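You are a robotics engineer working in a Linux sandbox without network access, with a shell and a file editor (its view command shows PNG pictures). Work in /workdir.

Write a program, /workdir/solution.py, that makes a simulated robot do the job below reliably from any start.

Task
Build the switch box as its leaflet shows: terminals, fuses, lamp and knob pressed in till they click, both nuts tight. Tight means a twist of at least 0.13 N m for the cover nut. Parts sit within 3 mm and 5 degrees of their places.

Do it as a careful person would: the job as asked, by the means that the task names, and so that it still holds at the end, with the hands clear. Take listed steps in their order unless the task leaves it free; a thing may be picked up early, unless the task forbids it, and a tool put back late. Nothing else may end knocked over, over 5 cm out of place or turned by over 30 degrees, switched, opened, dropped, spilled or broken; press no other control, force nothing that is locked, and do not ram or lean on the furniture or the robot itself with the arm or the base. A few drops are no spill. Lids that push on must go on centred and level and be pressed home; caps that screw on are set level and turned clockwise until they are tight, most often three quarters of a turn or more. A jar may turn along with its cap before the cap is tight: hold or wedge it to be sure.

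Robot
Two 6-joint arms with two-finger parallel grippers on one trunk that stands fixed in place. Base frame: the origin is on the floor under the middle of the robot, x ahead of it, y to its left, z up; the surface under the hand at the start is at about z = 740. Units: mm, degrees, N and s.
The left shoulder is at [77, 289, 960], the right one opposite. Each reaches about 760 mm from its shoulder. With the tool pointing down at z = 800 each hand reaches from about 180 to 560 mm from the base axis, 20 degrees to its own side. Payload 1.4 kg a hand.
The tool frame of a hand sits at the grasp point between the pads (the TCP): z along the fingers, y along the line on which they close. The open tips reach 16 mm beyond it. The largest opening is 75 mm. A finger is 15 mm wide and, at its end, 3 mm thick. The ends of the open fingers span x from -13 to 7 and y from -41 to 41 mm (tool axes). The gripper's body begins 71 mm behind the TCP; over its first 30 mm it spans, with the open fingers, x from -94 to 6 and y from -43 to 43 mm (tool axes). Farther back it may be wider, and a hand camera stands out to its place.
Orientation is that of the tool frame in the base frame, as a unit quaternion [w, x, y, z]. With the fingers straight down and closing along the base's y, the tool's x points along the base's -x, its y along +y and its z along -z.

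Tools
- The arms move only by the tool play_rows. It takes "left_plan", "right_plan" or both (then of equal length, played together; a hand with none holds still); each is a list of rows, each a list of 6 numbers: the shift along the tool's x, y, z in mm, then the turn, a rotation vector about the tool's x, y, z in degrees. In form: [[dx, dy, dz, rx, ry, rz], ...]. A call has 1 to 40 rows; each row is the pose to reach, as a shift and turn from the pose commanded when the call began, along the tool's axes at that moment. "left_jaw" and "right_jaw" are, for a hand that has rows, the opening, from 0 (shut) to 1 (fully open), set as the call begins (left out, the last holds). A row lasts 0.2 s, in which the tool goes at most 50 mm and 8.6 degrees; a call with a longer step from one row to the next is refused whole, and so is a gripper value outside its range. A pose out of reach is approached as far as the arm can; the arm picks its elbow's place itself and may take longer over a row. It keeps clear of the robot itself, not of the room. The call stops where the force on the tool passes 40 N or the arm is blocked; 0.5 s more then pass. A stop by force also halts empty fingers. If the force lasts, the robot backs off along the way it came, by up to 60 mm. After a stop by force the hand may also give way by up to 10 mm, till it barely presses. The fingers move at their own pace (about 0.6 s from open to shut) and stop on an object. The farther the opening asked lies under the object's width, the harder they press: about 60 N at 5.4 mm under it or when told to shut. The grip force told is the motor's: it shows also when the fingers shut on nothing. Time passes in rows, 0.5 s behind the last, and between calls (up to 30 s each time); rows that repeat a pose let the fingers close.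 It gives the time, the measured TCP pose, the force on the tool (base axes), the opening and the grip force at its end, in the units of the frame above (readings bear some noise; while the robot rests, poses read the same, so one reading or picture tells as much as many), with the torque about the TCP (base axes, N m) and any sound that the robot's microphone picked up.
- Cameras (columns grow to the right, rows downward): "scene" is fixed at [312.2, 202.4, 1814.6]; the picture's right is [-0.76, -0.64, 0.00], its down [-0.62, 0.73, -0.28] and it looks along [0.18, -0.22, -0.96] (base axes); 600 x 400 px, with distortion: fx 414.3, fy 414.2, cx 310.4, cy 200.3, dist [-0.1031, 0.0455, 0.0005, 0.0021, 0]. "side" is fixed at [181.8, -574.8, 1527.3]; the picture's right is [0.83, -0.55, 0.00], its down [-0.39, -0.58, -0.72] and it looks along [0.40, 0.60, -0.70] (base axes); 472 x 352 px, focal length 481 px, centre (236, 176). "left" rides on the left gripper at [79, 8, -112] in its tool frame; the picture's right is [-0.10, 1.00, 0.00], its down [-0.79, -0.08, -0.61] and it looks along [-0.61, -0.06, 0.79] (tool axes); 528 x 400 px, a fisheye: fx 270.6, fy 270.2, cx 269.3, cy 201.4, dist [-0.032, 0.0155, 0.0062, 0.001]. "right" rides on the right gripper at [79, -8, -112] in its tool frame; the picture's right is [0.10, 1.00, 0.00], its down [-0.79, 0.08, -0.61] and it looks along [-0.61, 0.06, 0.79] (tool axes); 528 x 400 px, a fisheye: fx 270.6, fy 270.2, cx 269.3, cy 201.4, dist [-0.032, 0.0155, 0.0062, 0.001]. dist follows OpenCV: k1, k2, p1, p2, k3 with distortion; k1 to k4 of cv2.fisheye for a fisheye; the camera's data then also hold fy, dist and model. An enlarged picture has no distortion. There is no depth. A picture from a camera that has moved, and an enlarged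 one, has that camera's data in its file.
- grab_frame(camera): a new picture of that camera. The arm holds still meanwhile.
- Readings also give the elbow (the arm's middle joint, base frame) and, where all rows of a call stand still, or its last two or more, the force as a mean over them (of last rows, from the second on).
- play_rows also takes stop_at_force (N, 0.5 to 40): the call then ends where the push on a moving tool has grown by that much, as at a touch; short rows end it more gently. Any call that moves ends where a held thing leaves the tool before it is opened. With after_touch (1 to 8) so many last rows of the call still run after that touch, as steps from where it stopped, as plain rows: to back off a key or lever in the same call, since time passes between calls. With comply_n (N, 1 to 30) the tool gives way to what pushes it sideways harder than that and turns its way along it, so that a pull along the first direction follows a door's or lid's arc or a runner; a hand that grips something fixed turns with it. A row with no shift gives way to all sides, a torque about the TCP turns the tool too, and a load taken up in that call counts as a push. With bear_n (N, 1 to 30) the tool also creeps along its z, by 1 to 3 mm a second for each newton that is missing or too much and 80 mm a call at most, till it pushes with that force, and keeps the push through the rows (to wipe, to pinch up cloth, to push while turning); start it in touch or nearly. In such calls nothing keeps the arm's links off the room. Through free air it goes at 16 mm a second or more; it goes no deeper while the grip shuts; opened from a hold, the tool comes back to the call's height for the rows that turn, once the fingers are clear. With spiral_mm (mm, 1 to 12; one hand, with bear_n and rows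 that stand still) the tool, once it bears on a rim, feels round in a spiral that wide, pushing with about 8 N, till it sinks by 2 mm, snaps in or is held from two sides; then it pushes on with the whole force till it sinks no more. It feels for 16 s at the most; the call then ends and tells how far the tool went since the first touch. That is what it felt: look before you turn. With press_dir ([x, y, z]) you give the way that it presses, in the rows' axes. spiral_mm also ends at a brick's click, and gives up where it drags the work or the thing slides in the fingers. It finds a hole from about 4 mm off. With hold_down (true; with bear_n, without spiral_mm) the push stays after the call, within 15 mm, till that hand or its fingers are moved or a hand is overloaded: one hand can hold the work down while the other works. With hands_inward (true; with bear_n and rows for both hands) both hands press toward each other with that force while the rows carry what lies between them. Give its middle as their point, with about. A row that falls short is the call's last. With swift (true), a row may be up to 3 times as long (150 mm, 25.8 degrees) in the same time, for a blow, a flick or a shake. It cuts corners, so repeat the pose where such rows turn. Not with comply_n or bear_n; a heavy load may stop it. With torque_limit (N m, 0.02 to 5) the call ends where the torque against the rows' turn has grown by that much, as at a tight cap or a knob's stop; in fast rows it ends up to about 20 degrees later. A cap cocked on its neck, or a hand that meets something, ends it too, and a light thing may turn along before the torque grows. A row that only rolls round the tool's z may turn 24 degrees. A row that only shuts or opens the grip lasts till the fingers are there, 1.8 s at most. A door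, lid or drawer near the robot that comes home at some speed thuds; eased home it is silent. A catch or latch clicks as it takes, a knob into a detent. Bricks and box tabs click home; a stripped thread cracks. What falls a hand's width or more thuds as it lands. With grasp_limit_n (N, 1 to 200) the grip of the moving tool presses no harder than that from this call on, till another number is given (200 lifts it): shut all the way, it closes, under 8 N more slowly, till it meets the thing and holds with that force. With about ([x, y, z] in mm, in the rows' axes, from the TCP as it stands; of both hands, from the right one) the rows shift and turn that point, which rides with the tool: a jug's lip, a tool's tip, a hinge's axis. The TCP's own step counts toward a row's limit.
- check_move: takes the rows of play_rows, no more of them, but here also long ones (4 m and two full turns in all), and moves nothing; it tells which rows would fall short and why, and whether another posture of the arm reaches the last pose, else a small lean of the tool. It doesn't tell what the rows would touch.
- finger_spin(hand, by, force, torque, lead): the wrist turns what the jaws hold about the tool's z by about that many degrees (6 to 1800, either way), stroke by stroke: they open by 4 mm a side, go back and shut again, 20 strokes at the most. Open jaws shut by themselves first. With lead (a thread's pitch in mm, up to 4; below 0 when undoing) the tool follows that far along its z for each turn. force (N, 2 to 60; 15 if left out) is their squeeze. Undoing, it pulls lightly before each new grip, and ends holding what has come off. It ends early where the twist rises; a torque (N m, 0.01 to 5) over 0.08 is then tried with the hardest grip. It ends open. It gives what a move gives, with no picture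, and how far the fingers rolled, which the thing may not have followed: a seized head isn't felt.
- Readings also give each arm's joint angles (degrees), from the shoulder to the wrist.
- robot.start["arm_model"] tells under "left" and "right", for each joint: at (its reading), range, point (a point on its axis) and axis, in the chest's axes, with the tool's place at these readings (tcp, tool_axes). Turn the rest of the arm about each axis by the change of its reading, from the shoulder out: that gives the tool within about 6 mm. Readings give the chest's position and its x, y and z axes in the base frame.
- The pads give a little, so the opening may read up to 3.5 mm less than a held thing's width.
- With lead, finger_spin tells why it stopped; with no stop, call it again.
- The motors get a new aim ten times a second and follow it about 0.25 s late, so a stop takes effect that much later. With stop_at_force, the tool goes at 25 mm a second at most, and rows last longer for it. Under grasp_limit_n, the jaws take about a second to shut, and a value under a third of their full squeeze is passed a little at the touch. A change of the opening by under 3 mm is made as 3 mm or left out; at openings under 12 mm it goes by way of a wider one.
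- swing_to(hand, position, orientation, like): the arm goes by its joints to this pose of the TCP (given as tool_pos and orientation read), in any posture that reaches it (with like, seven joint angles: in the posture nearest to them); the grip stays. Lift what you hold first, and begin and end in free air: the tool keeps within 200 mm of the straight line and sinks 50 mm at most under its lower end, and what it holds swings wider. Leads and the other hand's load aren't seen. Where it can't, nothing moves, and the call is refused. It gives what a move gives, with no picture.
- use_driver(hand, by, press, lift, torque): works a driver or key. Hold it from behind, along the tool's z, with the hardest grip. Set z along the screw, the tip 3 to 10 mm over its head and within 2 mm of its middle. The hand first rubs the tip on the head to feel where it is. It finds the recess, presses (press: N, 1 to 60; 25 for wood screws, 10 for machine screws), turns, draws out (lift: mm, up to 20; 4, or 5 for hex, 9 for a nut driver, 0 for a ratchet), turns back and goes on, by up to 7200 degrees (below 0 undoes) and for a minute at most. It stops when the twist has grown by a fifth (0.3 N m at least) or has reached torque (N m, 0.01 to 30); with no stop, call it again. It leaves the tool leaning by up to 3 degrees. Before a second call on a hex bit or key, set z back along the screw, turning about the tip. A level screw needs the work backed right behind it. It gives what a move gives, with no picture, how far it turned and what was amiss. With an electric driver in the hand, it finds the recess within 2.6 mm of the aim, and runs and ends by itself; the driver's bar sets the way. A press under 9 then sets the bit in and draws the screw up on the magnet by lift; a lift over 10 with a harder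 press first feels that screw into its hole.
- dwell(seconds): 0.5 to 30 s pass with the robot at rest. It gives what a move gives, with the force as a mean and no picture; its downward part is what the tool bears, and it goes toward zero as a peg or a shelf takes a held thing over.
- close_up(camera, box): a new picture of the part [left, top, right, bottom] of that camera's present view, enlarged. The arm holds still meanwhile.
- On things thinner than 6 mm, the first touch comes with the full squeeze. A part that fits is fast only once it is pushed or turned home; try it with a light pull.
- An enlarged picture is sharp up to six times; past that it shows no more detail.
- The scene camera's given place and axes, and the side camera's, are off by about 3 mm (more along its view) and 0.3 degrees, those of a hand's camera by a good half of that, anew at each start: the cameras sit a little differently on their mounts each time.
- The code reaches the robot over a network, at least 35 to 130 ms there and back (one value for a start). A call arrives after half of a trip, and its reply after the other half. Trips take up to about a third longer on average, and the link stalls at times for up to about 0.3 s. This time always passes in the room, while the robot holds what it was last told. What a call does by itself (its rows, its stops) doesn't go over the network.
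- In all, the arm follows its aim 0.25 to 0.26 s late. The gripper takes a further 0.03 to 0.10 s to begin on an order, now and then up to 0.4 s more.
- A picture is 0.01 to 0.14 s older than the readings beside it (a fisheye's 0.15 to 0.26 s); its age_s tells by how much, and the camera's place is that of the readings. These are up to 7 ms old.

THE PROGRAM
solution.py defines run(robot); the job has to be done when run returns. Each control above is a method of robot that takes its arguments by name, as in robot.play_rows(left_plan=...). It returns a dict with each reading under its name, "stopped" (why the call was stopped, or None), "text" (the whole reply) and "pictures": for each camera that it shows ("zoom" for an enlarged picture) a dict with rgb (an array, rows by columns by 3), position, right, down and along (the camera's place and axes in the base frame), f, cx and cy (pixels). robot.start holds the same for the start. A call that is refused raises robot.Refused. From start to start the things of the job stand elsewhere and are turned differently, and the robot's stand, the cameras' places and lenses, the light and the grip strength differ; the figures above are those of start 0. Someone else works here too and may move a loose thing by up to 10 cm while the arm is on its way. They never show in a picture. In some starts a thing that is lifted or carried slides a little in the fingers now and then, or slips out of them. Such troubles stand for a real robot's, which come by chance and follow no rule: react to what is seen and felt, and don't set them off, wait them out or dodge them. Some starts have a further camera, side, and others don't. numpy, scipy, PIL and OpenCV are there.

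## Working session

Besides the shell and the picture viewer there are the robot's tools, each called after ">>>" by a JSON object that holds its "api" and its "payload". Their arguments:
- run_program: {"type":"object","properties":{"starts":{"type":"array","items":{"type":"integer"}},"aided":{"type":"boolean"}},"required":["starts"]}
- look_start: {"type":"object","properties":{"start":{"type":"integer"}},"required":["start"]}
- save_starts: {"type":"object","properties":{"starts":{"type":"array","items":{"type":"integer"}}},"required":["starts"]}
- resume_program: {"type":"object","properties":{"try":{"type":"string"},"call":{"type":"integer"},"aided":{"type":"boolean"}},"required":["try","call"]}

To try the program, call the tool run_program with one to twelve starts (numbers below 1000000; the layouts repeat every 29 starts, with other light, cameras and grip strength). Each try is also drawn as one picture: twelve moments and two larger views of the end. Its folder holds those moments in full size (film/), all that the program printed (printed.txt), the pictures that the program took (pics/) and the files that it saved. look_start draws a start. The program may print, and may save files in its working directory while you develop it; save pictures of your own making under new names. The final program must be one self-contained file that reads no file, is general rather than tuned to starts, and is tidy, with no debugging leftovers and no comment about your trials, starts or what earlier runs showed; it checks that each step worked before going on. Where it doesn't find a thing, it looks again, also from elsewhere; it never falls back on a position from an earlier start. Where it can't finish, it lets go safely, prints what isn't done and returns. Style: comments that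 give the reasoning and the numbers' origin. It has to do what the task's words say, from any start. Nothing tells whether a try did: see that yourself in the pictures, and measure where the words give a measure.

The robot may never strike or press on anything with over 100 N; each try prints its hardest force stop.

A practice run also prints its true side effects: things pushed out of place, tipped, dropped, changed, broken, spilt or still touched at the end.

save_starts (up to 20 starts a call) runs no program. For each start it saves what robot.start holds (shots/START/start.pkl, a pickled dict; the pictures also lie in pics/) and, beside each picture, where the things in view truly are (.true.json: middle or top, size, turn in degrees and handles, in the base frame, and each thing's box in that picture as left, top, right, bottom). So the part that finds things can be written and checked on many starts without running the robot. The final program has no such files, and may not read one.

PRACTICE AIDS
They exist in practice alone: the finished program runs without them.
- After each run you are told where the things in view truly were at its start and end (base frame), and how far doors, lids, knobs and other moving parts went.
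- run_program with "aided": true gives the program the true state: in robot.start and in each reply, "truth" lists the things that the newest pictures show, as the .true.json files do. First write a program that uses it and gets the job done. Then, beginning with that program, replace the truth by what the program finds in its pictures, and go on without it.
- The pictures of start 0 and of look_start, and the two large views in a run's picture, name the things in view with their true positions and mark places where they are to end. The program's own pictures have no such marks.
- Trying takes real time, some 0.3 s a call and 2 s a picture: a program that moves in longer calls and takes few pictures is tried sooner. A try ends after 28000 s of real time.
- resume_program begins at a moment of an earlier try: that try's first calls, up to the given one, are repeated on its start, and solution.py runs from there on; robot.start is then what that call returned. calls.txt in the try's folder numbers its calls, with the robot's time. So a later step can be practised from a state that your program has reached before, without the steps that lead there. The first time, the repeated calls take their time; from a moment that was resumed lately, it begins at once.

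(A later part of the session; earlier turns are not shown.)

```bash
cd /workdir; cat lib/finding.py; cat tmp/f3.py
```

```text
from things import *

# ----------------------------------------------------------------------------------------------------
# Finding the things
# ----------------------------------------------------------------------------------------------------

# Colours are taken as logarithms against the board's, which takes out the light. Hues: red and blue over green.
# A shaded face is lit by the wood round it, so each hue is taken as the way from two thirds of it to the whole.
HUES = {'wood': (0, 0), 'plain': (-0.19, 0.18), 'blue': (-0.54, 0.61), 'green': (-0.73, -0.34),
        'brass': (-0.02, -0.45), 'red': (1.08, -0.07)}
TABLE_COLOUR = np.array([0.25, 0.27, 0.18])
# Plain things differ in their level of green: black is -0.3 (0.1 where it gleams), a grey terminal 0.4, a fuse 0.77.
BLACK_BELOW, DARK_BELOW, PALE_ABOVE, FUSE_ABOVE = -0.55, 0.15, -0.15, 0.58


def outlines(view, shape, T, tone=None):
    """The outlines of a shape's solids in a view; with a tone, of those that have it (pale, if not painted)."""
    return [cv2.convexHull(view.project(apply(T, hull)).astype(np.float32))[:, 0]
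            for k, hull in enumerate(shape.hulls) if tone in (None, shape.tones.get(k, 'pale'))]


def fill(image, polygons, value, rim=0):
    for polygon in polygons:
        polygon = np.int32(np.clip(polygon, -1e4, 1e4) * 16)
        cv2.fillConvexPoly(image, polygon, value, shift=4)
        if rim:
            cv2.polylines(image, [polygon], True, value, 2 * rim, shift=4)
    return image


def on_level(view, uv, z):
    """The point at the height z that shows at a pixel."""
    ray = view.rays(uv)[0]
    return view.T[:3, 3] + ray * (z - view.T[2, 3]) / min(ray[2], -0.01)


def along_sight(view, T, z):
    """T, shifted along the line of sight till its origin is at the height z."""
    return frame(T[:3, :3], on_level(view, view.project(T[:3, 3]), z))


def level_spread(T, aside, up, tilt, yaw):
    """The covariance of the pose T from its deviations in the room's axes."""
    return spread_in(frame(T[:3, :3].T), (aside, aside, up, tilt, tilt, yaw))


def locate(view, shape, T, reach, rise=0.05):
    """The best fit of a large thing that stands level, within `reach` mm of T and turned any way."""
    pixels, best = reach * view.f / norm(T[:3, 3] - view.T[:3, 3]), None
    for yaw in sorted(range(-87, 91, 3), key=abs):
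        for S in search(view, shape, T @ turn(Z * yaw), pixels, count=2):
            start = along_sight(view, frame(T[:3, :3] @ rot(Z * yaw), S[:3, 3]), T[2, 3])
            fit = Fit([view], shape, start, (8, 8, rise, 0.02, 0.02, 3), (12, 8, 6, 4, 2.5, 1.5, 1.2))
            best = fit if best is None or fit.found * fit.count > best.found * best.count else best
        if best.found > 0.6:
            break
    return best


class Finder:
    """Finds loose parts in one view: by colour, then by outline in every way that they may lie, then by edges."""

    def __init__(self, view, bench, parts):
        self.view, self.bench, self.parts, self.sightings = view, bench, list(parts), {}
        view.screens += [(BOX, bench.box, 0.5), (FIXTURES, bench.board, -1.0)]
        log = np.log(cv2.GaussianBlur(view.rgb.astype(np.float32), (0, 0), 1.2) + 10)
        uv = (np.array(list(np.ndindex(30, 30))) + 0.5) / 30 * view.size
        ground = np.array([on_level(view, p, bench.board[2, 3]) for p in uv])
        off_board = (np.abs(apply(inv(bench.board), ground)[:, :2]) > BOARD_HALF).any(axis=1)
        wood = log[uv[:, 1].astype(int), uv[:, 0].astype(int)] - np.outer(off_board, TABLE_COLOUR)
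        log -= np.median(wood[view.unscreened(ground) | (np.arange(len(uv)) == 0)], axis=0).astype(np.float32)
        self.level = log[..., 1]
        far = np.array([np.minimum(*((log[..., 0] - self.level - share * red) ** 2
                                     + (log[..., 2] - self.level - share * blue) ** 2 for share in (0.67, 1)))
                        for red, blue in HUES.values()])
        like = np.exp((far.min(axis=0) - far) / 0.008)
        like = dict(zip(HUES, like / like.sum(axis=0)))
        # The board's sheen is half plain, so the less plain a pixel is, the darker it has to be to count as dark.
        plain = np.minimum((log[..., 2] - log[..., 0]) / np.ptp(HUES['plain']), 1)
        like['dark'] = np.maximum(like['plain'] * (self.level < DARK_BELOW - 0.8 * (1 - plain)), self.level < BLACK_BELOW)
        like['pale'] = like['plain'] * np.clip(0.5 + 2 * (self.level - PALE_ABOVE), 0.3, 1)
        # A pixel votes for a tone (1) or against it (-1); where a known thing has that tone, it says nothing.
        self.votes = {tone: (2 * share - 1) * view.rgb.any(axis=2) for tone, share in like.items()}
        for shape, T, _ in view.screens:
            if shape is not FIXTURES:
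                self.strike_out(shape, T)
        for part in bench.parts:
            if part.T is not None and part not in parts:
                self.strike_out(part.kind.shape, part.T)

    def strike_out(self, shape, T):
        """Small parts may still be found on the box and the cover, where those have another tone."""
        if (apply(inv(self.view.T) @ T, shape.corners)[:, 2] > 1).any():
            for tone, votes in self.votes.items():
                fill(votes, outlines(self.view, shape, T, tone if shape in (BOX, COVER.shape) else None), 0, rim=3)

    def find(self):
        """Gives the parts their poses, the surest first. Returns those that are not seen."""
        while self.parts:
            blobs = {tone: self.blobs(tone) for tone in {part.tone for part in self.parts}}
            options = [(*self.sighting(part, blob), part) for part in self.parts for blob in blobs[part.tone]]
            score, T, part = max(options, key=lambda option: option[0], default=(0, None, None))
            trace('found', part and part.name, score, T is not None and np.r_[T[:3, 3], T[2, :3]], np.sort([o[0] for o in options if o[2] is part])[-3:])
            if score < 0.45:
                break
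            part.T = T
            self.strike_out(part.kind.shape, T)
            self.parts.remove(part)
        return self.parts

    def blobs(self, tone):
        """Boxes round the patches of a tone: left, top, width, height and their area."""
        mask = cv2.morphologyEx(np.uint8(self.votes[tone] > 0.2), cv2.MORPH_OPEN, np.ones((7, 7)))
        return [tuple(blob) for blob in cv2.connectedComponentsWithStats(mask)[2][1:] if blob[4] > 150]

    def sighting(self, part, blob):
        """How well (0 to 1) the part explains a blob, and in which pose."""
        key = part.kind, part.tone, blob
        if key not in self.sightings:
            self.sightings[key] = max(self.candidates(part, blob), key=lambda option: option[0], default=(0, 0, None))[1:]
        return self.sightings[key]

    def ways(self, part, spot):
        """Groups of like poses that a part may have at a spot, with a toll for an unlikely lie, and if they lean."""
        kind, board = part.kind, self.bench.board
        local = apply(inv(board), spot)
        leans = [np.eye(4)] + [turn(np.cross(Z, board[:3, k]) * np.sign(local[k]) * degrees)
                               for k in (0, 1) for degrees in (17, 33) if abs(abs(local[k]) - BOARD_HALF[k] - 5) < 22]
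        for (k, lie), lean in itertools.product(enumerate(kind.lies), leans):
            yaws = np.arange(0, 360 // (len(kind.twins) if abs(lie[2, 2]) > 0.9 else 1), 15)
            for some in np.split(yaws, 4 if len(yaws) == 24 else 1):
                yield 0.02 * k, lean is not leans[0], [shift(spot) @ lean @ turn(Z * yaw) @ lie for yaw in some]
        for T in self.bench.stands(kind):
            if norm((T[:3, 3] - spot)[:2]) < 15:
                yield -0.15, False, [T]

    def rested(self, part, T):
        """T, shifted along the line of sight till the part rests on what is under it. A slight tilt is dropped."""
        up = part.kind.up(T)
        level = angle(up, Z) < 6
        if level:
            T = frame(rot(np.degrees(np.cross(up, Z))) @ T[:3, :3], T[:3, 3])
        for _ in range(3):
            skin = apply(T, part.kind.shape.skin)
            floor = self.bench.floor(T[None, :3, 3] if level else skin, part)
            T = along_sight(self.view, T, T[2, 3] + np.percentile(floor - skin[:, 2], 100 if level else 97))
        return T

    def unpropped(self, part, T):
        """Whether a part is tilted without bearing on two levels. It may still lean on a neighbour, but seldom does."""
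        skin = apply(T, part.kind.shape.skin)
        floor = self.bench.floor(skin, part)
        return angle(part.kind.up(T), Z) > 3 and np.ptp(floor[skin[:, 2] - floor < (skin[:, 2] - floor).min() + 4.5]) < 5

    def candidates(self, part, blob):
        view, shape = self.view, part.kind.shape
        middle, z = np.add(blob[:2], np.divide(blob[2:4], 2)), self.bench.board[2, 3]
        z = self.bench.floor(on_level(view, middle, z + 10)[None], part)[0]
        spot = on_level(view, middle, z + 10) - 10 * Z
        scale = view.f / max(apply(inv(view.T), spot)[2], 1)       # pixels a mm; the outlines are matched at one a mm
        area = blob[4] / scale ** 2
        if not 60 < area < 3500:
            return
        radius = int(1.3 * part.kind.radius) + 4
        size = (np.divide(blob[2:4], scale) + 2 * radius).astype(int)
        corner = middle - size * scale / 2

        def cut(image):
            warp = np.c_[np.eye(2) * scale, corner]
            return cv2.warpAffine(cv2.blur(image, (round(scale),) * 2), warp, size.tolist(), flags=cv2.WARP_INVERSE_MAP | 1)

        def outline(T, origin, extent):
            return fill(np.zeros(extent[::-1], np.float32), [(p - origin) / scale for p in outlines(view, shape, T)], 1)

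        def match(T):
            template = outline(T, view.project(T[:3, 3]) - radius * scale, (2 * radius,) * 2)
            _, gain, _, at = cv2.minMaxLoc(cv2.matchTemplate(votes, template, cv2.TM_CCORR))
            return gain, frame(T[:3, :3], on_level(view, corner + np.add(at, radius) * scale, T[2, 3]))
        votes = np.max([cut(self.votes[tone]) for tone in {part.tone, *shape.tones.values()}], axis=0)
        matches = [(*max(map(match, poses), key=lambda m: m[0]), toll, leans) for toll, leans, poses in self.ways(part, spot)]
        matches.sort(key=lambda m: -m[0] * (1 - 2 * m[2]))
        matches = matches[:10] + [(gain, T, toll, True) for gain, T, toll, leans in matches[:2] if toll >= 0 and not leans]
        blurs = np.array([2, 1.3, 0.8, 0.6]) * scale ** 0.8 + 0.4
        for gain, T, toll, leans in matches:
            if gain > max(0.7 * matches[0][0], 0.4 * min(area, 400)):
                tilt = 9 if leans else 0.1
                T = self.rested(part, Fit([view], shape, T, level_spread(T, 3, 0.5, tilt, 10), blurs).T)
                fit = Fit([view], shape, T, level_spread(T, 1, 0.1, 0.1, 3), blurs[-2:])
                inside = outline(fit.T, corner, size) > 0
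                filled = votes[inside].sum() / max(inside.sum(), min(area, 1.3 * inside.sum()), 1)
                score = fit.found * (0.5 + 0.5 * filled) + 0.15 * filled
                if part.tone == 'pale' and inside.any():
                    light = np.percentile(cut(self.level)[inside], 70)
                    score -= np.clip((FUSE_ABOVE - light) * (1 if part.kind is FUSE else -1), 0, 0.15)
                worth = fit.evidence(view, 1.6 * scale) / (4 * part.kind.radius) + 0.5 * filled - toll
                worth -= 0.15 * self.unpropped(part, fit.T)
                trace('  cand', part.name, fit.T[:3, 3], fit.T[2, :3], gain, toll, self.unpropped(part, fit.T), fit.found, filled, score, worth)
                yield worth, score, fit.T
import sys;sys.path.insert(0,'/workdir/tmp')
from bundle import *
from finding import *
import tracing,os
want=[int(a) for a in sys.argv[1:] if a.isdigit()];ims=[]
if os.path.exists('trace.txt'): os.remove('trace.txt')
tracing.S['on']=True
crops=[]
def crop(f,c,p,n):
    c=f.project(c);k=3;S=270
    v=View(dict(rgb=cv2.warpAffine(f.rgb,np.array([[k,0,S/2-k*c[0]],[0,k,S/2-k*c[1]]]),(S,S),flags=cv2.INTER_CUBIC),f=f.f*k,cx=(f.centre[0]-c[0])*k+S/2+.5,cy=(f.centre[1]-c[1])*k+S/2+.5),f.T)
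    crops.extend([cv2.putText(draw(v,[],1,1.2),str(n),(3,18),0,.6,(255,255,255),1),draw(v,[(p.kind.shape,p.T)] if p.T is not None else [],1,1.2)])
for n,(c,f),th in scenes():
    if want and n not in want: continue
    t0=time.time();tb=truth_bench(th);trace('SCENE',n)
    bc=locate(c,BOX,shift((520,20,752)),160);board=locate(f,GROUND,bc.T,20,8);dz=752-board.T[2,3];f.T=shift(Z*dz)@f.T;board.T=shift(Z*dz)@board.T;box=locate(f,BOX,board.T,10)
    parts=[Part(p.name,p.kind,p.tone) for p in tb.parts];b=Bench(board.T,box.T,parts)
    cov=locate(f,COVER.shape,b.at(*COVER_REST,15),20);b.cover.T=cov.T;t1=time.time()
    miss=Finder(f,b,[p for p in parts if p.T is None]).find()
    off=tb.box@inv(board.T);bad=[]
    for p in parts:
        if p.T is None:
            for t in th:
                if t['name']==p.name: crop(f,apply(inv(off),t['centre']),p,n)
        if p.T is None or p.kind is COVER: continue
        T=off@p.T;t=min([t for t in th if t['name']==p.name],key=lambda t:norm(t['centre']-T[:3,3]))
        d=T[:3,3]-t['centre'];dt=angle(T[:3,2],Z)-t['tilt']
        if norm(d)>3.5 or abs(dt)>7: bad.append(f"{p.name[:9]} d={d.round(0)} tilt {angle(T[:3,2],Z):.0f}/{t['tilt']}");crop(f,apply(inv(off),t['centre']),p,n)
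    if bad or miss: print(n,f'{t1-t0:.1f}+{time.time()-t1:.1f}s',f'{dz:.1f} {bc.found:.2f} {box.found:.2f} {board.found:.2f} {cov.found:.2f}',untwist(inv(board.T)@box.T)[[0,1,5]].round(1),'MISSING '+str([p.name for p in miss]) if miss else '',bad,flush=True)
    f.screens=[]
    if want: ims.append(draw(f,[(p.kind.shape,p.T) for p in parts if p.T is not None]+[(BOX,b.box),(FIXTURES,b.board),(GROUND,b.board)]))
if ims: sheet(ims,1)
if crops: sheet(crops[:36],6,'/workdir/tmp/c.png')
```

```bash
cd /workdir; cat lib/hands.py lib/tracing.py lib/devtools.py
```

```text
from finding import *

# ----------------------------------------------------------------------------------------------------
# What the hands do
# ----------------------------------------------------------------------------------------------------

PARKED = np.array([50, -15, 98, 80, 0, 0.0])     # the left arm's joints beside the board, out of the cameras' way
PADS = (TIP - 5) * Z                            # about where the pads hold a part


class Mishap(Exception):
    """A step did not go as meant; the bench has to be looked at anew."""


def pointing(p, yaw=0.0, lean=0.0):
    """A tool pose: fingers down, then leaning away from the robot and turned about the vertical."""
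    return frame(rot(Z * yaw) @ rot(-Y * lean) @ DOWN, p)


class Hand:
    """An arm at the bench, and the part that it holds."""

    def __init__(self, arm, bench):
        self.arm, self.bench = arm, bench
        self.part, self.grip, self.width = None, None, 0      # the part, its pose in the tool's frame, its width

    # Going about

    def clearance(self, T, opening):
        gaps = self.bench.gripper_clearance(T, [opening], self.part)
        if self.part:
            gaps += self.bench.clearance(apply(T @ self.grip, self.part.kind.shape.skin), self.part)
        return min(gaps)

    def travel(self, q, opening=None):
        """Goes to the joints q through free air, the shoulder raising the arm on the way as far as is needed."""
        arm = self.arm
        if not arm.aim_known:
            arm.swing(arm.q)
        wide = max(arm.opening, opening or 0)
        enough = min(20, *(self.clearance(arm.tool(end), wide) - 1 for end in (arm.q, q)))
        for bump in (0, 3, 6, 10, 15, 22, 30):
            n = int(max((np.abs(q - arm.q) / [3.5, 3.5, 3.5, 5, 5, 6]).max(), bump / 1.5)) + 2
            share = (1 - np.cos(np.pi * np.arange(1, n + 1) / n)) / 2
            path = arm.q + np.outer(share, q - arm.q) - np.outer(np.sin(np.pi * share) ** 0.6 * bump, np.eye(6)[1])
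            path[-1] = q
            if all(self.clearance(arm.tool(step), wide) > enough for step in path):
                break
        arm.follow(path, opening)

    def park(self):
        q = PARKED * [SIDE[self.arm.hand], 1, 1, 1, 1, 1]
        if np.abs(self.arm.q - q).max() > 8:
            self.travel(q)

    # Looking

    def look(self, points, but=None, margin=0):
        """A picture of these points in which the hand's load and all things but one count as screens."""
        view = self.arm.look(points, margin)
        view.screens += [(part.kind.shape, part.T, 1.0) for part in self.bench.parts
                         if part is not but and part is not self.part and part.T is not None
                         and view.inside(view.project(part.T[:3, 3]), -150 - 10 * part.kind.radius)]
        if self.part and self.part is not but:
            view.screens.append((self.part.kind.shape, self.arm.tool() @ self.grip, 2.5))
        return view

    def sight(self, spot):
        """Learns where the tool and the box truly are from what shows of the box round a spot."""
        arm = self.arm
        shape, T = self.bench.landmark()
        eye, points = arm.camera()[:3, 3], apply(T, shape.points)
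        # A cover in the hand hides all but the box's near wall, so that has to show from end to end.
        for cone, doubt in ((48, 0), (60, 3)) if self.part is self.bench.cover else ((30, 0), (42, 3)):
            view = self.look(np.vstack([points[angle(points - eye, spot - eye) < cone], spot]), margin=50)
            view.screens = [screen for screen in view.screens if screen[0] is not shape]
            view.screens += [] if shape is BOX else [(BOX, self.bench.box, 0.5)]
            seen = arm.learn(view, shape, T, play=self.bench.doubt + doubt)
            if seen is not None:
                self.bench.move_box(T, seen)
                trace('box', untwist(inv(self.bench.board) @ self.bench.box))
                return
        raise Mishap('the %s hand does not find the box' % arm.hand)

    def calibrate(self):
        """Learns the arm's errors from its own fingers and from views of the box in very different postures."""
        arm, middle = self.arm, apply(self.bench.box, 30 * Z)
        poses = []
        for yaw, lean, far in itertools.product(range(-120, 121, 20), range(-10, 51, 10), (230, 280)):
            T = pointing((0, 0, 0), yaw, lean)
            T = shift(middle - apply(T @ arm.mount, unit((0, -0.3, 1)) * far)) @ T
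            if joint_room(ik(arm.hand, T)) > 4 and T[2, 3] > middle[2] + 85 and T[0, 3] < middle[0] + 40:
                poses.append(T)
        joints = ik(arm.hand, np.array(poses))
        apart, found = 1000 - np.abs(joints[:, 3:] - [40, 0, 0]).sum(axis=1), 0
        for _ in range(9):
            k = apart.argmax()
            apart = np.minimum(apart, norm((joints - joints[k]) * [2, 2, 1, 1, 1.5, 0.5]))
            self.travel(arm.joints(poses[k]), FULL_OPENING)
            if not found:
                view = arm.look(apply(arm.tool(), [(0, y, z) for y in (-55, 55) for z in (-15, 20)]))
                view.screens = []
                arm.learn(view, gripper_shape(arm.opening), np.eye(4), on_hand=True)
            view = self.look(apply(self.bench.box, BOX.corners), margin=0 if found else 150)
            found += arm.learn(view, BOX, self.bench.box) is not None
            if found == 5:
                return True
        return found > 1

    def refit(self, part, T, deviations=(5, 5, 1.5, 0.7, 0.7, 6)):
        """Fits a part that should lie near T to a new picture."""
        shape = part.kind.shape
        view = self.look(apply(T, shape.corners), part, 30)
        view.screens += [(BOX, self.bench.box, 0.5), (FIXTURES, self.bench.board, 0.3)]
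        spread = spread_in(frame(T[:3, :3].T), deviations)
        starts = [T] + (search(view, shape, T, 60, (-8, 0, 8), 3) if deviations[0] > 2 else [])
        fit = max((Fit([view], shape, start, spread, prior=T) for start in starts), key=lambda f: f.found)
        trace('refit', part.name, fit.count, fit.found, fit.strain, fit.T[:3, 3], (fit.T - T)[:3, 3], rvec(fit.T @ inv(T)), view=view, items=[(shape, fit.T)])
        return fit

    def check_grip(self):
        """Measures how the part sits in the fingers. The pads square it; it can shift only in their plane."""
        arm, shape = self.arm, self.part.kind.shape
        if abs(arm.opening + 1 - self.width) > 3:
            raise Mishap('the %s is not in the fingers' % self.part.name)
        T = arm.tool() @ self.grip
        view = self.look(apply(T, shape.corners), self.part, 30)
        view.screens[1:] = []
        spread = spread_in(inv(self.grip) @ shift(PADS), (2.5, 0.5, 2.5, 1, 5, 1))
        fits = [Fit([view], shape, start, spread, prior=T) for start in [T] + search(view, shape, T, 30, (0,), 2)]
        fit = max(fits, key=lambda f: f.found - 0.005 * f.strain)
        trace('grip', self.part.name, arm.opening, fit.count, fit.found, fit.strain, untwist(shift(-PADS) @ inv(arm.tool()) @ fit.T @ inv(self.grip) @ shift(PADS)), view=view, items=[(shape, fit.T)])
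        self.grip = inv(arm.tool()) @ fit.T

    # Taking and leaving

    def pick(self, part, move):
        arm = self.arm
        self.travel(arm.joints(shift(Z * LIFT) @ move.start @ move.grasp), move.width + move.room)
        fit = self.refit(part, move.start)
        T = part.kind.nearest_twin(fit.T, move.start) @ move.grasp
        above = shift(Z * (apply(fit.T, part.kind.shape.corners)[:, 2].max() - apply(T, TIP * Z)[2] + 7)) @ T
        arm.go(above)
        arm.settle(above, TIP * Z, (1.5, 4, 2, 2), 3)
        arm.go(T, 25)
        arm.settle(T, TIP * Z, (1.8, 1.3, 2.5, 2.5), 2)
        trace('at grasp', arm.miss(T, TIP * Z))
        # The pads centre and square the part; what the tool misses in their plane stays.
        off = untwist(shift(-PADS) @ inv(arm.tool()) @ T @ shift(PADS)) * [1, 0, 1, 0, 1, 0]
        self.grip = shift(PADS) @ twist(off) @ shift(-PADS) @ inv(move.grasp)
        arm.jaws(0)
        trace('shut', arm.opening, arm.squeeze)
        self.part, self.width, part.T = part, move.width, None
        arm.load = part.kind.weight, self.grip[:3, 3]
        arm.go(shift(Z * LIFT) @ T, 50)
        self.check_grip()

    def relax(self):
        self.arm.ramp(self.arm.slack_aim(), int(np.abs(self.arm.aim - self.arm.q).max() / 5) + 1)

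    def release(self, room):
        """Takes the strain off the arm, opens the fingers and draws them straight up."""
        arm = self.arm
        arm.load = 0, None
        self.relax()
        arm.jaws(self.width + room)
        self.part.T, self.part = arm.tool() @ self.grip, None
        arm.go(shift(Z * LIFT) @ arm.tool(), 50)

    def lay(self, move):
        """Lays the part down to take it anew."""
        arm, part = self.arm, self.part
        T = move.end @ inv(self.grip)
        foot = apply(inv(T), move.end[:3, 3] - Z * 10)
        self.travel(arm.joints(shift(Z * LIFT) @ T))
        self.check_grip()
        T = move.end @ inv(self.grip)
        if move.nested:
            arm.learn(self.look(apply(move.end, 2 * part.kind.shape.corners)), FIXTURES, self.bench.board, play=0.7)
        above = arm.raised(T, foot, 5) if not move.nested else shift(Z * 14) @ T
        arm.go(above)
        arm.settle(above, foot, (1.2, 2, 2, 2) if move.nested else (5, 2.5, 2, 5), 3)
        if move.nested:
            arm.go(shift(-Z * 2) @ T, 20)
        else:
            arm.play(arm.lowering(2.5 - arm.miss(T, foot)[2], foot))
        trace('laid', arm.miss(T, foot), arm.force)
        self.release(PICK_ROOM[0])
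        part.T = move.end

    # Seating

    def land(self, seat, end, aside=0.0):
        """Lines the part up over its seat, at `end` in the box's frame, and lowers it a little past the first touch.

        Returns the tool's pose when the part is home, and the part's foot in the tool's frame."""
        arm, bench = self.arm, self.bench

        def poised():
            foot = apply(self.grip, (0, 0, self.part.kind.shape.low[2]))
            return arm.raised(bench.box @ shift((aside, 0, seat.entry)) @ end @ inv(self.grip), foot, seat.gap), foot
        for _ in range(3):
            self.sight((bench.box @ end)[:3, 3])
            if norm(arm.miss(*poised())[:3]) < 6:
                break
            arm.go(poised()[0])
        self.check_grip()
        above, foot = poised()
        arm.settle(above, foot, seat.within, 6)
        arm.play(arm.lowering(seat.gap + 7 - arm.miss(above, foot)[2], foot))
        bench.doubt = 2.0
        trace('landed', arm.miss(bench.box @ end @ inv(self.grip), foot), arm.force, arm.q)
        return bench.box @ shift((aside, 0, 0)) @ end @ inv(self.grip), foot

    def press(self, home, foot, force, height=0.0):
        """Presses the part down toward a height over its seat. Returns the height that it has got to."""
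        self.arm.ramp(self.arm.pressing(shift(Z * height) @ home, foot, force), 3)
        trace('press', force, self.arm.miss(home, foot), self.arm.force, self.arm.sounds)
        return FLEX * force - self.arm.miss(home, foot)[2]

    def enter(self, seat, end):
        """Gets the part started on its seat, trying a little to each side in turn, and slides it as far as it goes."""
        arm = self.arm
        self.travel(arm.joints(shift(Z * LIFT) @ self.bench.box @ end @ inv(self.grip)))
        for aside in (0, -0.6, 0.6, 0, -1.2, 1.2, 0, -1.8, 1.8):
            home, foot = self.land(seat, end, aside)
            arm.sounds.clear()
            height = -arm.miss(home, foot)[2]
            # A chamfer may need a push to guide the part in.
            for force in (2, 7) if seat.forces else (2,):
                if height > seat.entry - 1.8:
                    height = self.press(home, foot, force, seat.entry - 2)
            if height < seat.entry - 1.8:
                if height > seat.loose + 3:
                    arm.go(shift(Z * seat.loose) @ home, 25)
                    trace('slid', arm.miss(home, foot), arm.force)
                return home, foot
            self.relax()
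            arm.go(arm.raised(shift(Z * seat.entry) @ home, foot, seat.gap), 25)
        raise Mishap('the %s does not go in' % self.part.name)

    def seat(self, seat, end):
        """Puts the part on its seat and presses it home."""
        home, foot = self.enter(seat, end)
        for force in seat.forces or (3,):
            height = self.press(home, foot, force)
            if self.arm.sounds:
                return True
        return height < 2.5
"""Development only: lines with trace(...) are stripped from the final program."""
import numpy as np,os,time,pickle
np.set_printoptions(precision=2,suppress=True,linewidth=250)
S=dict(n=0,on=False,robot=None,t0=time.time(),pics=True)
def fmt(a):
    if isinstance(a,(float,np.floating)): return f'{a:.2f}'
    return str(a)
def trace(*a,view=None,items=()):
    if not S['on']: return
    tag=''
    if view is not None and S['pics']:
        from devtools import draw,Image
        S['n']+=1;tag=f" #{S['n']}";os.makedirs('dbg',exist_ok=True)
        Image.fromarray(draw(view,items,1.5,1.4)).save(f"dbg/{S['n']:03d}.jpg",quality=88)
        import things
        names={id(getattr(things,k)):k for k in('BOX','FIXTURES')};names.update({id(k.shape):k.name for k in vars(things).values() if type(k).__name__=='Kind'})
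        def nm(sh): return names.get(id(sh),'gripper')
        with open(f"dbg/{S['n']:03d}.pkl",'wb') as f: pickle.dump(dict(what=a[0],call=S['robot'].calls if S['robot'] else 0,rgb=view.rgb,f=view.f,centre=view.centre,T=view.T,items=[(nm(i[0]),i[1]) for i in items],screens=[(nm(sh),T,g,sh.high[1] if nm(sh)!='gripper' else 2*(abs(sh.hulls[0][0,1])-.4)) for sh,T,g in view.screens]),f)
    r=S['robot']
    with open('trace.txt','a') as f: print(f"[{r.calls if r else ''} {time.time()-S['t0']:.0f}s]",*map(fmt,a),tag,file=f)
class Counting:
    def __init__(s,robot): s.r=robot;s.start=robot.start;s.Refused=robot.Refused;s.calls=0;s.time=0;s.truth=robot.start.get('truth');S['robot']=s;S['on']=True
    def __getattr__(s,n):
        f=getattr(s.r,n)
        def g(**k):
            r=f(**k);s.calls+=1;s.last=r
            if r.get('truth'): s.truth=r['truth']
            s.time=r.get('time_s',getattr(s,'time',0))
            return r
        return g

def checkpoint(obj,tag=''):
    """Saves the program's state, so that resume_program can go on from this call."""
    r=S['robot']
    if not S['on'] or r is None: return
    os.makedirs('ckpt',exist_ok=True)
    class P(pickle.Pickler):
        def persistent_id(s,o):
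            if o is r: return 'robot'
            if type(o).__name__=='Kind': return 'kind:'+o.name
            if isinstance(o,dict) and 'pictures' in o and 'text' in o: return 'reply'
    with open(f'ckpt/{r.calls:04d}.pkl','wb') as f: P(f).dump((obj,S['n']))
    trace('CKPT',r.calls,tag,'t=',getattr(r,'time',0))
def restore(robot,name,call):
    import things
    r=Counting(robot);r.calls=call
    class U(pickle.Unpickler):
        def persistent_load(s,i):
            if i=='robot': return r
            if i=='reply': return robot.start
            return getattr(things,i[5:].upper())
    obj,S['n']=U(open(f'/workdir/runs/{name}/ckpt/{call:04d}.pkl','rb')).load()
    return obj
import sys,json,glob,pickle,time
from things import *
from PIL import Image
np.set_printoptions(precision=2,suppress=True,linewidth=200)
KINDS={'cover panel':COVER,'cable grommet':GROMMET,'cover nut':NUT,'fuse carrier':FUSE,'pilot lamp':LAMP,'fluted knob':KNOB,'grey terminal':TERMINAL,'blue terminal':TERMINAL,'green terminal':TERMINAL}
TONES={'cover panel':'pale','cable grommet':'dark','cover nut':'brass','fuse carrier':'pale','pilot lamp':'red','fluted knob':'dark','grey terminal':'pale','blue terminal':'blue','green terminal':'green'}
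def truth_of(i):
    th={}
    for f in glob.glob(f'/workdir/shots/{i%29}/pics/*.true.json'):
        for t in json.load(open(f))['things']: th[(t['name'],tuple(t['centre']))]=t
    return list(th.values())
def truth_bench(th):
    c=[t for t in th if t['name']=='switch box'][0]['centre'];B=shift([c[0],c[1],752]);parts=[]
    for t in th:
        if t['name'] in KINDS:
            k=KINDS[t['name']];T=shift(t['centre'])@turn(Z*(t['yaw']+90))@turn(X*t['tilt'])
            if k is COVER: T=shift([t['centre'][0],t['centre'][1],767])
            parts.append(Part(t['name'],k,TONES[t['name']],T))
    return Bench(B,B,parts)
class FakeRobot:
    def __init__(s,i): s.start=pickle.load(open(f'/workdir/shots/{i}/start.pkl','rb'))
def draw(view,items,scale=1,gain=1.0):
    im=np.clip(cv2.resize(view.rgb,None,fx=scale,fy=scale,interpolation=cv2.INTER_CUBIC)*gain,0,255).astype(np.uint8)
    for it in items:
        sh,T=it[:2];col=it[2] if len(it)>2 else (255,0,255)
        p,t=view.visible(sh,T)
        for u,v in (view.project(apply(T,p))+.5)*scale-.5:
            cv2.circle(im,(int(u*16),int(v*16)),10,col,-1,cv2.LINE_AA,4)
    return im
def sheet(ims,cols,name='/workdir/tmp/m.png'):
    h=max(i.shape[0] for i in ims);w=max(i.shape[1] for i in ims)
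    W=np.zeros((h*((len(ims)+cols-1)//cols),w*cols,3),np.uint8)
    for i,m in enumerate(ims): W[(i//cols)*h:(i//cols)*h+m.shape[0],(i%cols)*w:(i%cols)*w+m.shape[1]]=m
    Image.fromarray(W).save(name)
def describe(m,B):
    def tl(T):
        T=T@m.grasp;return f"{'CD' if T[2,0]<0 else 'BD'}{angle(T[:3,2],-Z):.0f}"
    e=inv(B)@m.end
    return f"{m.arm.hand[0]} w{m.width:.0f} d{0 if not hasattr(m,'depth') else m.depth} {tl(m.start)}>{tl(m.end)} ({m.costs[0]:.1f},{m.costs[1]:.1f})"+('' if m.last else f"@{e[0,3]:.0f},{e[1,3]:.0f},{e[2,3]:.0f}")

def load_dbg(f):
    import things
    d=pickle.load(open(f,'rb'))
    def sh(n,w=0): return gripper_shape(round(w)) if n=='gripper' else getattr(things,n) if n.isupper() else getattr(things,n.upper()).shape
    v=View(dict(rgb=d['rgb'],f=d['f'],cx=d['centre'][0]+.5,cy=d['centre'][1]+.5),d['T'],[(sh(n,w),T,g) for n,T,g,w in d['screens']])
    return d['what'],v,d['items']
```

```bash
cd /workdir; cat exp/e14.py; echo ------; cat exp/e15.py; echo ------; cat exp/e12.py; echo -----; cat tmp/p1.py; cat tmp/bundle.py; cat tmp/dbg.py; cat tmp/lay.py
```

```text
import sys;sys.path.insert(0,'/workdir/lib')
from devtools import *
from hands import *
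from tracing import *
def nuttruth(r):
    t=r.truth if isinstance(r.truth,list) else r.truth['things']
    return [(x['centre'],x['yaw'],x['tilt']) for x in t if x['name'] in('cover nut','switch box') and x['centre'][2]>770]
def lags(a,sense):
    return a.aim-a.q-np.where(sense>0,a.lead[1],a.lead[0])-a.bearing(a.q)
def run(robot):
    b,H,h,seat,st,deg=restore(robot,'023_start5',253);a=h.arm;R=a.robot
    foot=apply(h.grip,(0,0,-7.3))
    mid=st-deg/2;hi,lo=mid+60,mid-60
    for k in range(14):
        hgt=max(0,4.0-k/3)+1
        def path(y0,y1,hg,step):
            n=int(abs(y1-y0)/step)+2
            s=np.linspace(0,1,n+1)[1:];s=0.5*s+0.5*(1-np.cos(np.pi*s))/2
            return [a.joints(b.box@shift(Z*hg)@seat.T@turn(Z*y)@inv(h.grip)) for y in y0+(y1-y0)*s]
        a.load=(-5,foot);P=path(hi,lo,hgt,12);a.follow([a.q]*4+P,0,rests=2,swift=True)
        trace('stroke',k,untwist(inv(b.box)@a.tool()@h.grip),lags(a,P[-1]-P[-2]),a.reply['left_wrist_torque'],a.force,a.sounds,a.opening,a.squeeze)
        a.load=(0,None)
        a.follow([a.q]*2+path(lo,hi,hgt,16),21.4+9,swift=True)
        T=b.box@shift(Z*hgt)@seat.T@turn(Z*hi)@inv(h.grip);trace('back',a.miss(T,foot))
        b.doubt=2;h.sight((b.box@seat.T)[:3,3]);trace('  truth',nuttruth(R),a.miss(b.box@shift(Z*hgt)@seat.T@turn(Z*hi)@inv(h.grip),foot))
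        checkpoint((b,H,h,seat,st,deg),'regripped')
------
import sys;sys.path.insert(0,'/workdir/lib')
from devtools import *
from hands import *
from tracing import *
def nuttruth(r):
    t=r.truth if isinstance(r.truth,list) else r.truth['things']
    return [(x['centre'],x['yaw'],x['tilt']) for x in t if x['name'] in('cover nut','switch box') and x['centre'][2]>770]
def lags(a,sense):
    return a.aim-a.q-np.where(sense>0,a.lead[1],a.lead[0])-a.bearing(a.q)
def run(robot):
    b,H,h,seat,st,deg=restore(robot,'024_start5',295);a=h.arm;R=a.robot
    foot=apply(h.grip,(0,0,-7.3))
    mid=st-deg/2
    def pose(y,hg=0): return b.box@shift(Z*hg)@seat.T@turn(Z*y)@inv(h.grip)
    for limit,steps in ((15,6),(30,8),(200,14)):
        a.load=(0,None)
        y=mid+25
        a.go(pose(y),60,21.4+9);a.settle(pose(y),foot,(1,1.5,2,3),3)
        a.jaws(0,grasp_limit_n=limit);trace('LIMIT',limit,a.opening,a.squeeze,a.reply['left_wrist_torque'])
        q0=a.q.copy();T0=a.tool()
        a.load=(-10,foot)
        for k in range(steps):
            T=turn(-Z*2*(k+1),apply(T0,foot))@T0;Tb=turn(-Z*2*k,apply(T0,foot))@T0
            q=a.joints(T);dq=q-a.joints(Tb)
            aim=q+np.where(dq>0,a.lead[1],a.lead[0])*(np.abs(dq)>0.08)+a.bearing(q)
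            a.ramp(aim,2)
            trace('step',k,'turned',rvec(a.tool()@inv(T0)),'lag',lags(a,dq),a.reply['left_wrist_torque'],a.force,a.sounds,a.squeeze)
        a.load=(0,None);h.relax();a.jaws(21.4+9)
        b.doubt=3;h.sight((b.box@seat.T)[:3,3]);trace('  truth',nuttruth(R))
------
import sys;sys.path.insert(0,'/workdir/lib')
from devtools import *
from hands import *
from tracing import *
def nuttruth(r):
    t=r.truth if isinstance(r.truth,list) else r.truth['things']
    return [{k:v for k,v in x.items() if k not in('size','box','name')} for x in t if x['name'] in('cover nut','switch box') and x['centre'][2]>770]
def run(robot):
    b,H,h,m,seat,end,deg=restore(robot,'016_start5',210);a=h.arm;R=a.robot
    b.board=b.box;b.doubt=3
    seat=Seat((0,76,52.4),13,13,(),within=(0.6,3,1.2,3),gap=4.5)
    st,deg=strokes(a,b.box@seat.T,inv(h.grip)[None]);st,deg=st[0],deg[0];trace('stroke',st,deg)
    mid=st-deg/2
    end=seat.T@turn(Z*mid)
    h.travel(a.joints(shift(Z*LIFT)@b.box@end@inv(h.grip)))
    home,foot=h.land(seat,end)
    hgt=h.press(home,foot,2,max(0,-a.miss(home,foot)[2]-3))
    if hgt<12:
        hgt=h.press(home,foot,2,max(0,-a.miss(home,foot)[2]-3))
        hgt=h.press(home,foot,2,max(0,-a.miss(home,foot)[2]-3))
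    h.sight(home[:3,3]);h.check_grip();trace('nut at',untwist(inv(b.box)@a.tool()@h.grip),nuttruth(R))
    checkpoint((b,H,h,seat,st,deg),'on stud')
-----
import sys,time;sys.path.insert(0,'/workdir/lib')
t=time.time()
from devtools import *
print('import',time.time()-t,[len(k.grasps) for k in (TERMINAL,FUSE,GROMMET,NUT,KNOB,LAMP,COVER)],len(SKIN))
for i in map(int,sys.argv[1:]):
    b=truth_bench(truth_of(i));R=FakeRobot(i);arms=[Arm(R,h) for h in SIDE]
    def of(n): return [p for p in b.parts if p.name.startswith(n)]
    steps=[(of(c)[0],b.at(RAIL_X,y,18.6)) for c,y in zip(('green','blue','grey'),SLOTS)]
    steps+=[(p,b.at(RAIL_X,y,23.5)) for p,y in zip(of('fuse'),HOLDERS)]
    steps+=[(p,b.at(NOTCH_X,np.sign(m)*90,29.5)) for p,m in zip(sorted(of('cable'),key=lambda p:p.T[1,3]),(-1,1))]
    steps+=[(of('cover p')[0],b.at(0,0,45))]+[(p,b.at(0,m*76,55)) for p,m in zip(sorted(of('cover n'),key=lambda p:p.T[1,3]),(-1,1))]
    steps+=[(of('fluted')[0],b.at(*SHAFT,54)),(of('pilot')[0],b.at(*LAMP_HOLE,45.2))]
    print('start',i,b.box[1,3])
    for p,seat in steps:
        t=time.time();k=p.kind
        fc=np.where((k.widths==22)|(k.widths==25)|(k.widths==28)|((k is TERMINAL)&(k.widths==14)),np.inf,0)+0.5*(1+k.grasps[:,2,2])
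        pl=Planner(b,arms,p).plan(seat,fc)
        for m in pl or []: m.depth=k.depths[m.index]
        print('  ',p.name[:8],f'{time.time()-t:.1f}s',' | '.join(describe(m,b.box) for m in pl) if pl else 'NONE')
        p.T=seat;p.seated=True
import sys;sys.path.insert(0,'/workdir/lib')
from devtools import *
from types import SimpleNamespace as NS
def loadpic(f):
    p=json.load(open(f[:-3]+'json'));p['rgb']=np.array(Image.open(f).convert('RGB'));return p
def loadview(f):
    p=loadpic(f);return View(p,camera_frame(p))
def bundle(build,par,groups,free,blurs=(4,3,2,1.5,1.2,1.2),sig=2.):
    p0=dict(par);par=dict(par)
    for blur in blurs:
      for it in range(2):
        sh=build(NS(**par));n=len(free);N=n+6*len(groups);H=np.zeros((N,N));b=np.zeros(N);fs=[]
        shs=[build(NS(**dict(par,**{k:par[k]+1e-3}))) for k in free]
        for g,(views,T,*_) in enumerate(groups):
            for v in views:
                p,t=v.visible(sh,T)
                if len(p)<4: continue
                eye=apply(inv(T),v.T[:3,3]);E=sh.edges(eye)[0];keep=cKDTree(E).query(p)[1]
                miss,w,S=v.misses(p,t,T,blur)
                J=np.zeros((len(p),N));J[:,n+6*g:n+6*g+6]=S
                for i,s2 in enumerate(shs):
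                    e=s2.edges(eye)[0]
                    if len(e)==len(E): J[:,i]=((e[keep]-p)/1e-3*S[:,:3]).sum(1)
                H+=(J*w[:,None]).T@J/blur**2;b+=(J*w[:,None]).T@miss/blur**2;fs.append(w.mean())
        H[range(n),range(n)]+=1/sig**2;b[:n]+=np.array([p0[k]-par[k] for k in free])/sig**2
        H[range(n,N),range(n,N)]+=1e-2
        for g,G in enumerate(groups):
            if len(G)>2:
                K=np.linalg.inv(G[3])*4;sl=slice(n+6*g,n+6*g+6);H[sl,sl]+=K;b[sl]-=K@untwist(inv(G[2])@G[1])
        d=np.linalg.solve(H,b)
        for i,k in enumerate(free): par[k]+=d[i]
        for g in range(len(groups)): groups[g][1]=groups[g][1]@twist(d[n+6*g:n+6*g+6])
    sd=np.sqrt(np.diag(np.linalg.inv(H)))
    print(' '.join(f'{k}={par[k]:.2f}({sd[i]:.2f})' for i,k in enumerate(free)),'found',np.round(np.mean(fs),2),np.round(fs[-6:],2))
    return par
def pnp(view,obj,uv):
    K=np.array([[view.f,0,view.centre[0]],[0,view.f,view.centre[1]],[0,0,1]])
    ok,r,t=cv2.solvePnP(np.array(obj,float),np.array(uv,float),K,None,flags=cv2.SOLVEPNP_SQPNP)
    return view.T@frame(cv2.Rodrigues(r)[0],t.ravel())

def scenes():
    for f in sorted(glob.glob('/workdir/runs/*/scene.pkl'),key=lambda f:int(f.split('start')[1].split('/')[0])):
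        d=pickle.load(open(f,'rb'));n=int(f.split('start')[1].split('/')[0])
        yield n,[View(v,v['T']) for v in d['views']],truth_of(n)
import sys,glob
from PIL import Image
run=glob.glob(f'/workdir/runs/{sys.argv[1]}*')[0];ids=sys.argv[2:];c=min(len(ids),3 if len(ids)<7 else 4);S=560 if c<4 else 480
W=Image.new('RGB',(S*c,S*((len(ids)+c-1)//c)))
for i,n in enumerate(ids):
    im=Image.open(f'{run}/dbg/{int(n):03d}.jpg');im.thumbnail((S,S));W.paste(im,((i%c)*S,(i//c)*S))
W.save('/workdir/tmp/m.png')
import json,glob,pickle,sys
ab={'assembly board':'B','switch box':'box','cover panel':'cov','cable grommet':'gr','cover nut':'nut','fuse carrier':'fu','pilot lamp':'lamp','fluted knob':'knob','grey terminal':'gy','blue terminal':'bl','green terminal':'gn'}
for i in map(int,sys.argv[1:]):
    th={}
    for f in glob.glob(f'shots/{i}/pics/*.true.json'):
        for t in json.load(open(f))['things']:
            if t['name'] in ab: th[(t['name'],tuple(t['centre']))]=t
    s=pickle.load(open(f'shots/{i}/start.pkl','rb'))
    print(i,len(s['pictures']),' '.join(f"{ab.get(k[0],k[0])}({t['centre'][0]:.0f},{t['centre'][1]:.0f},{t['centre'][2]:.0f};{t.get('yaw')}/{t.get('tilt')})".replace('.0','') for k,t in sorted(th.items()) if k[0] not in('assembly board','cover panel')))
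```

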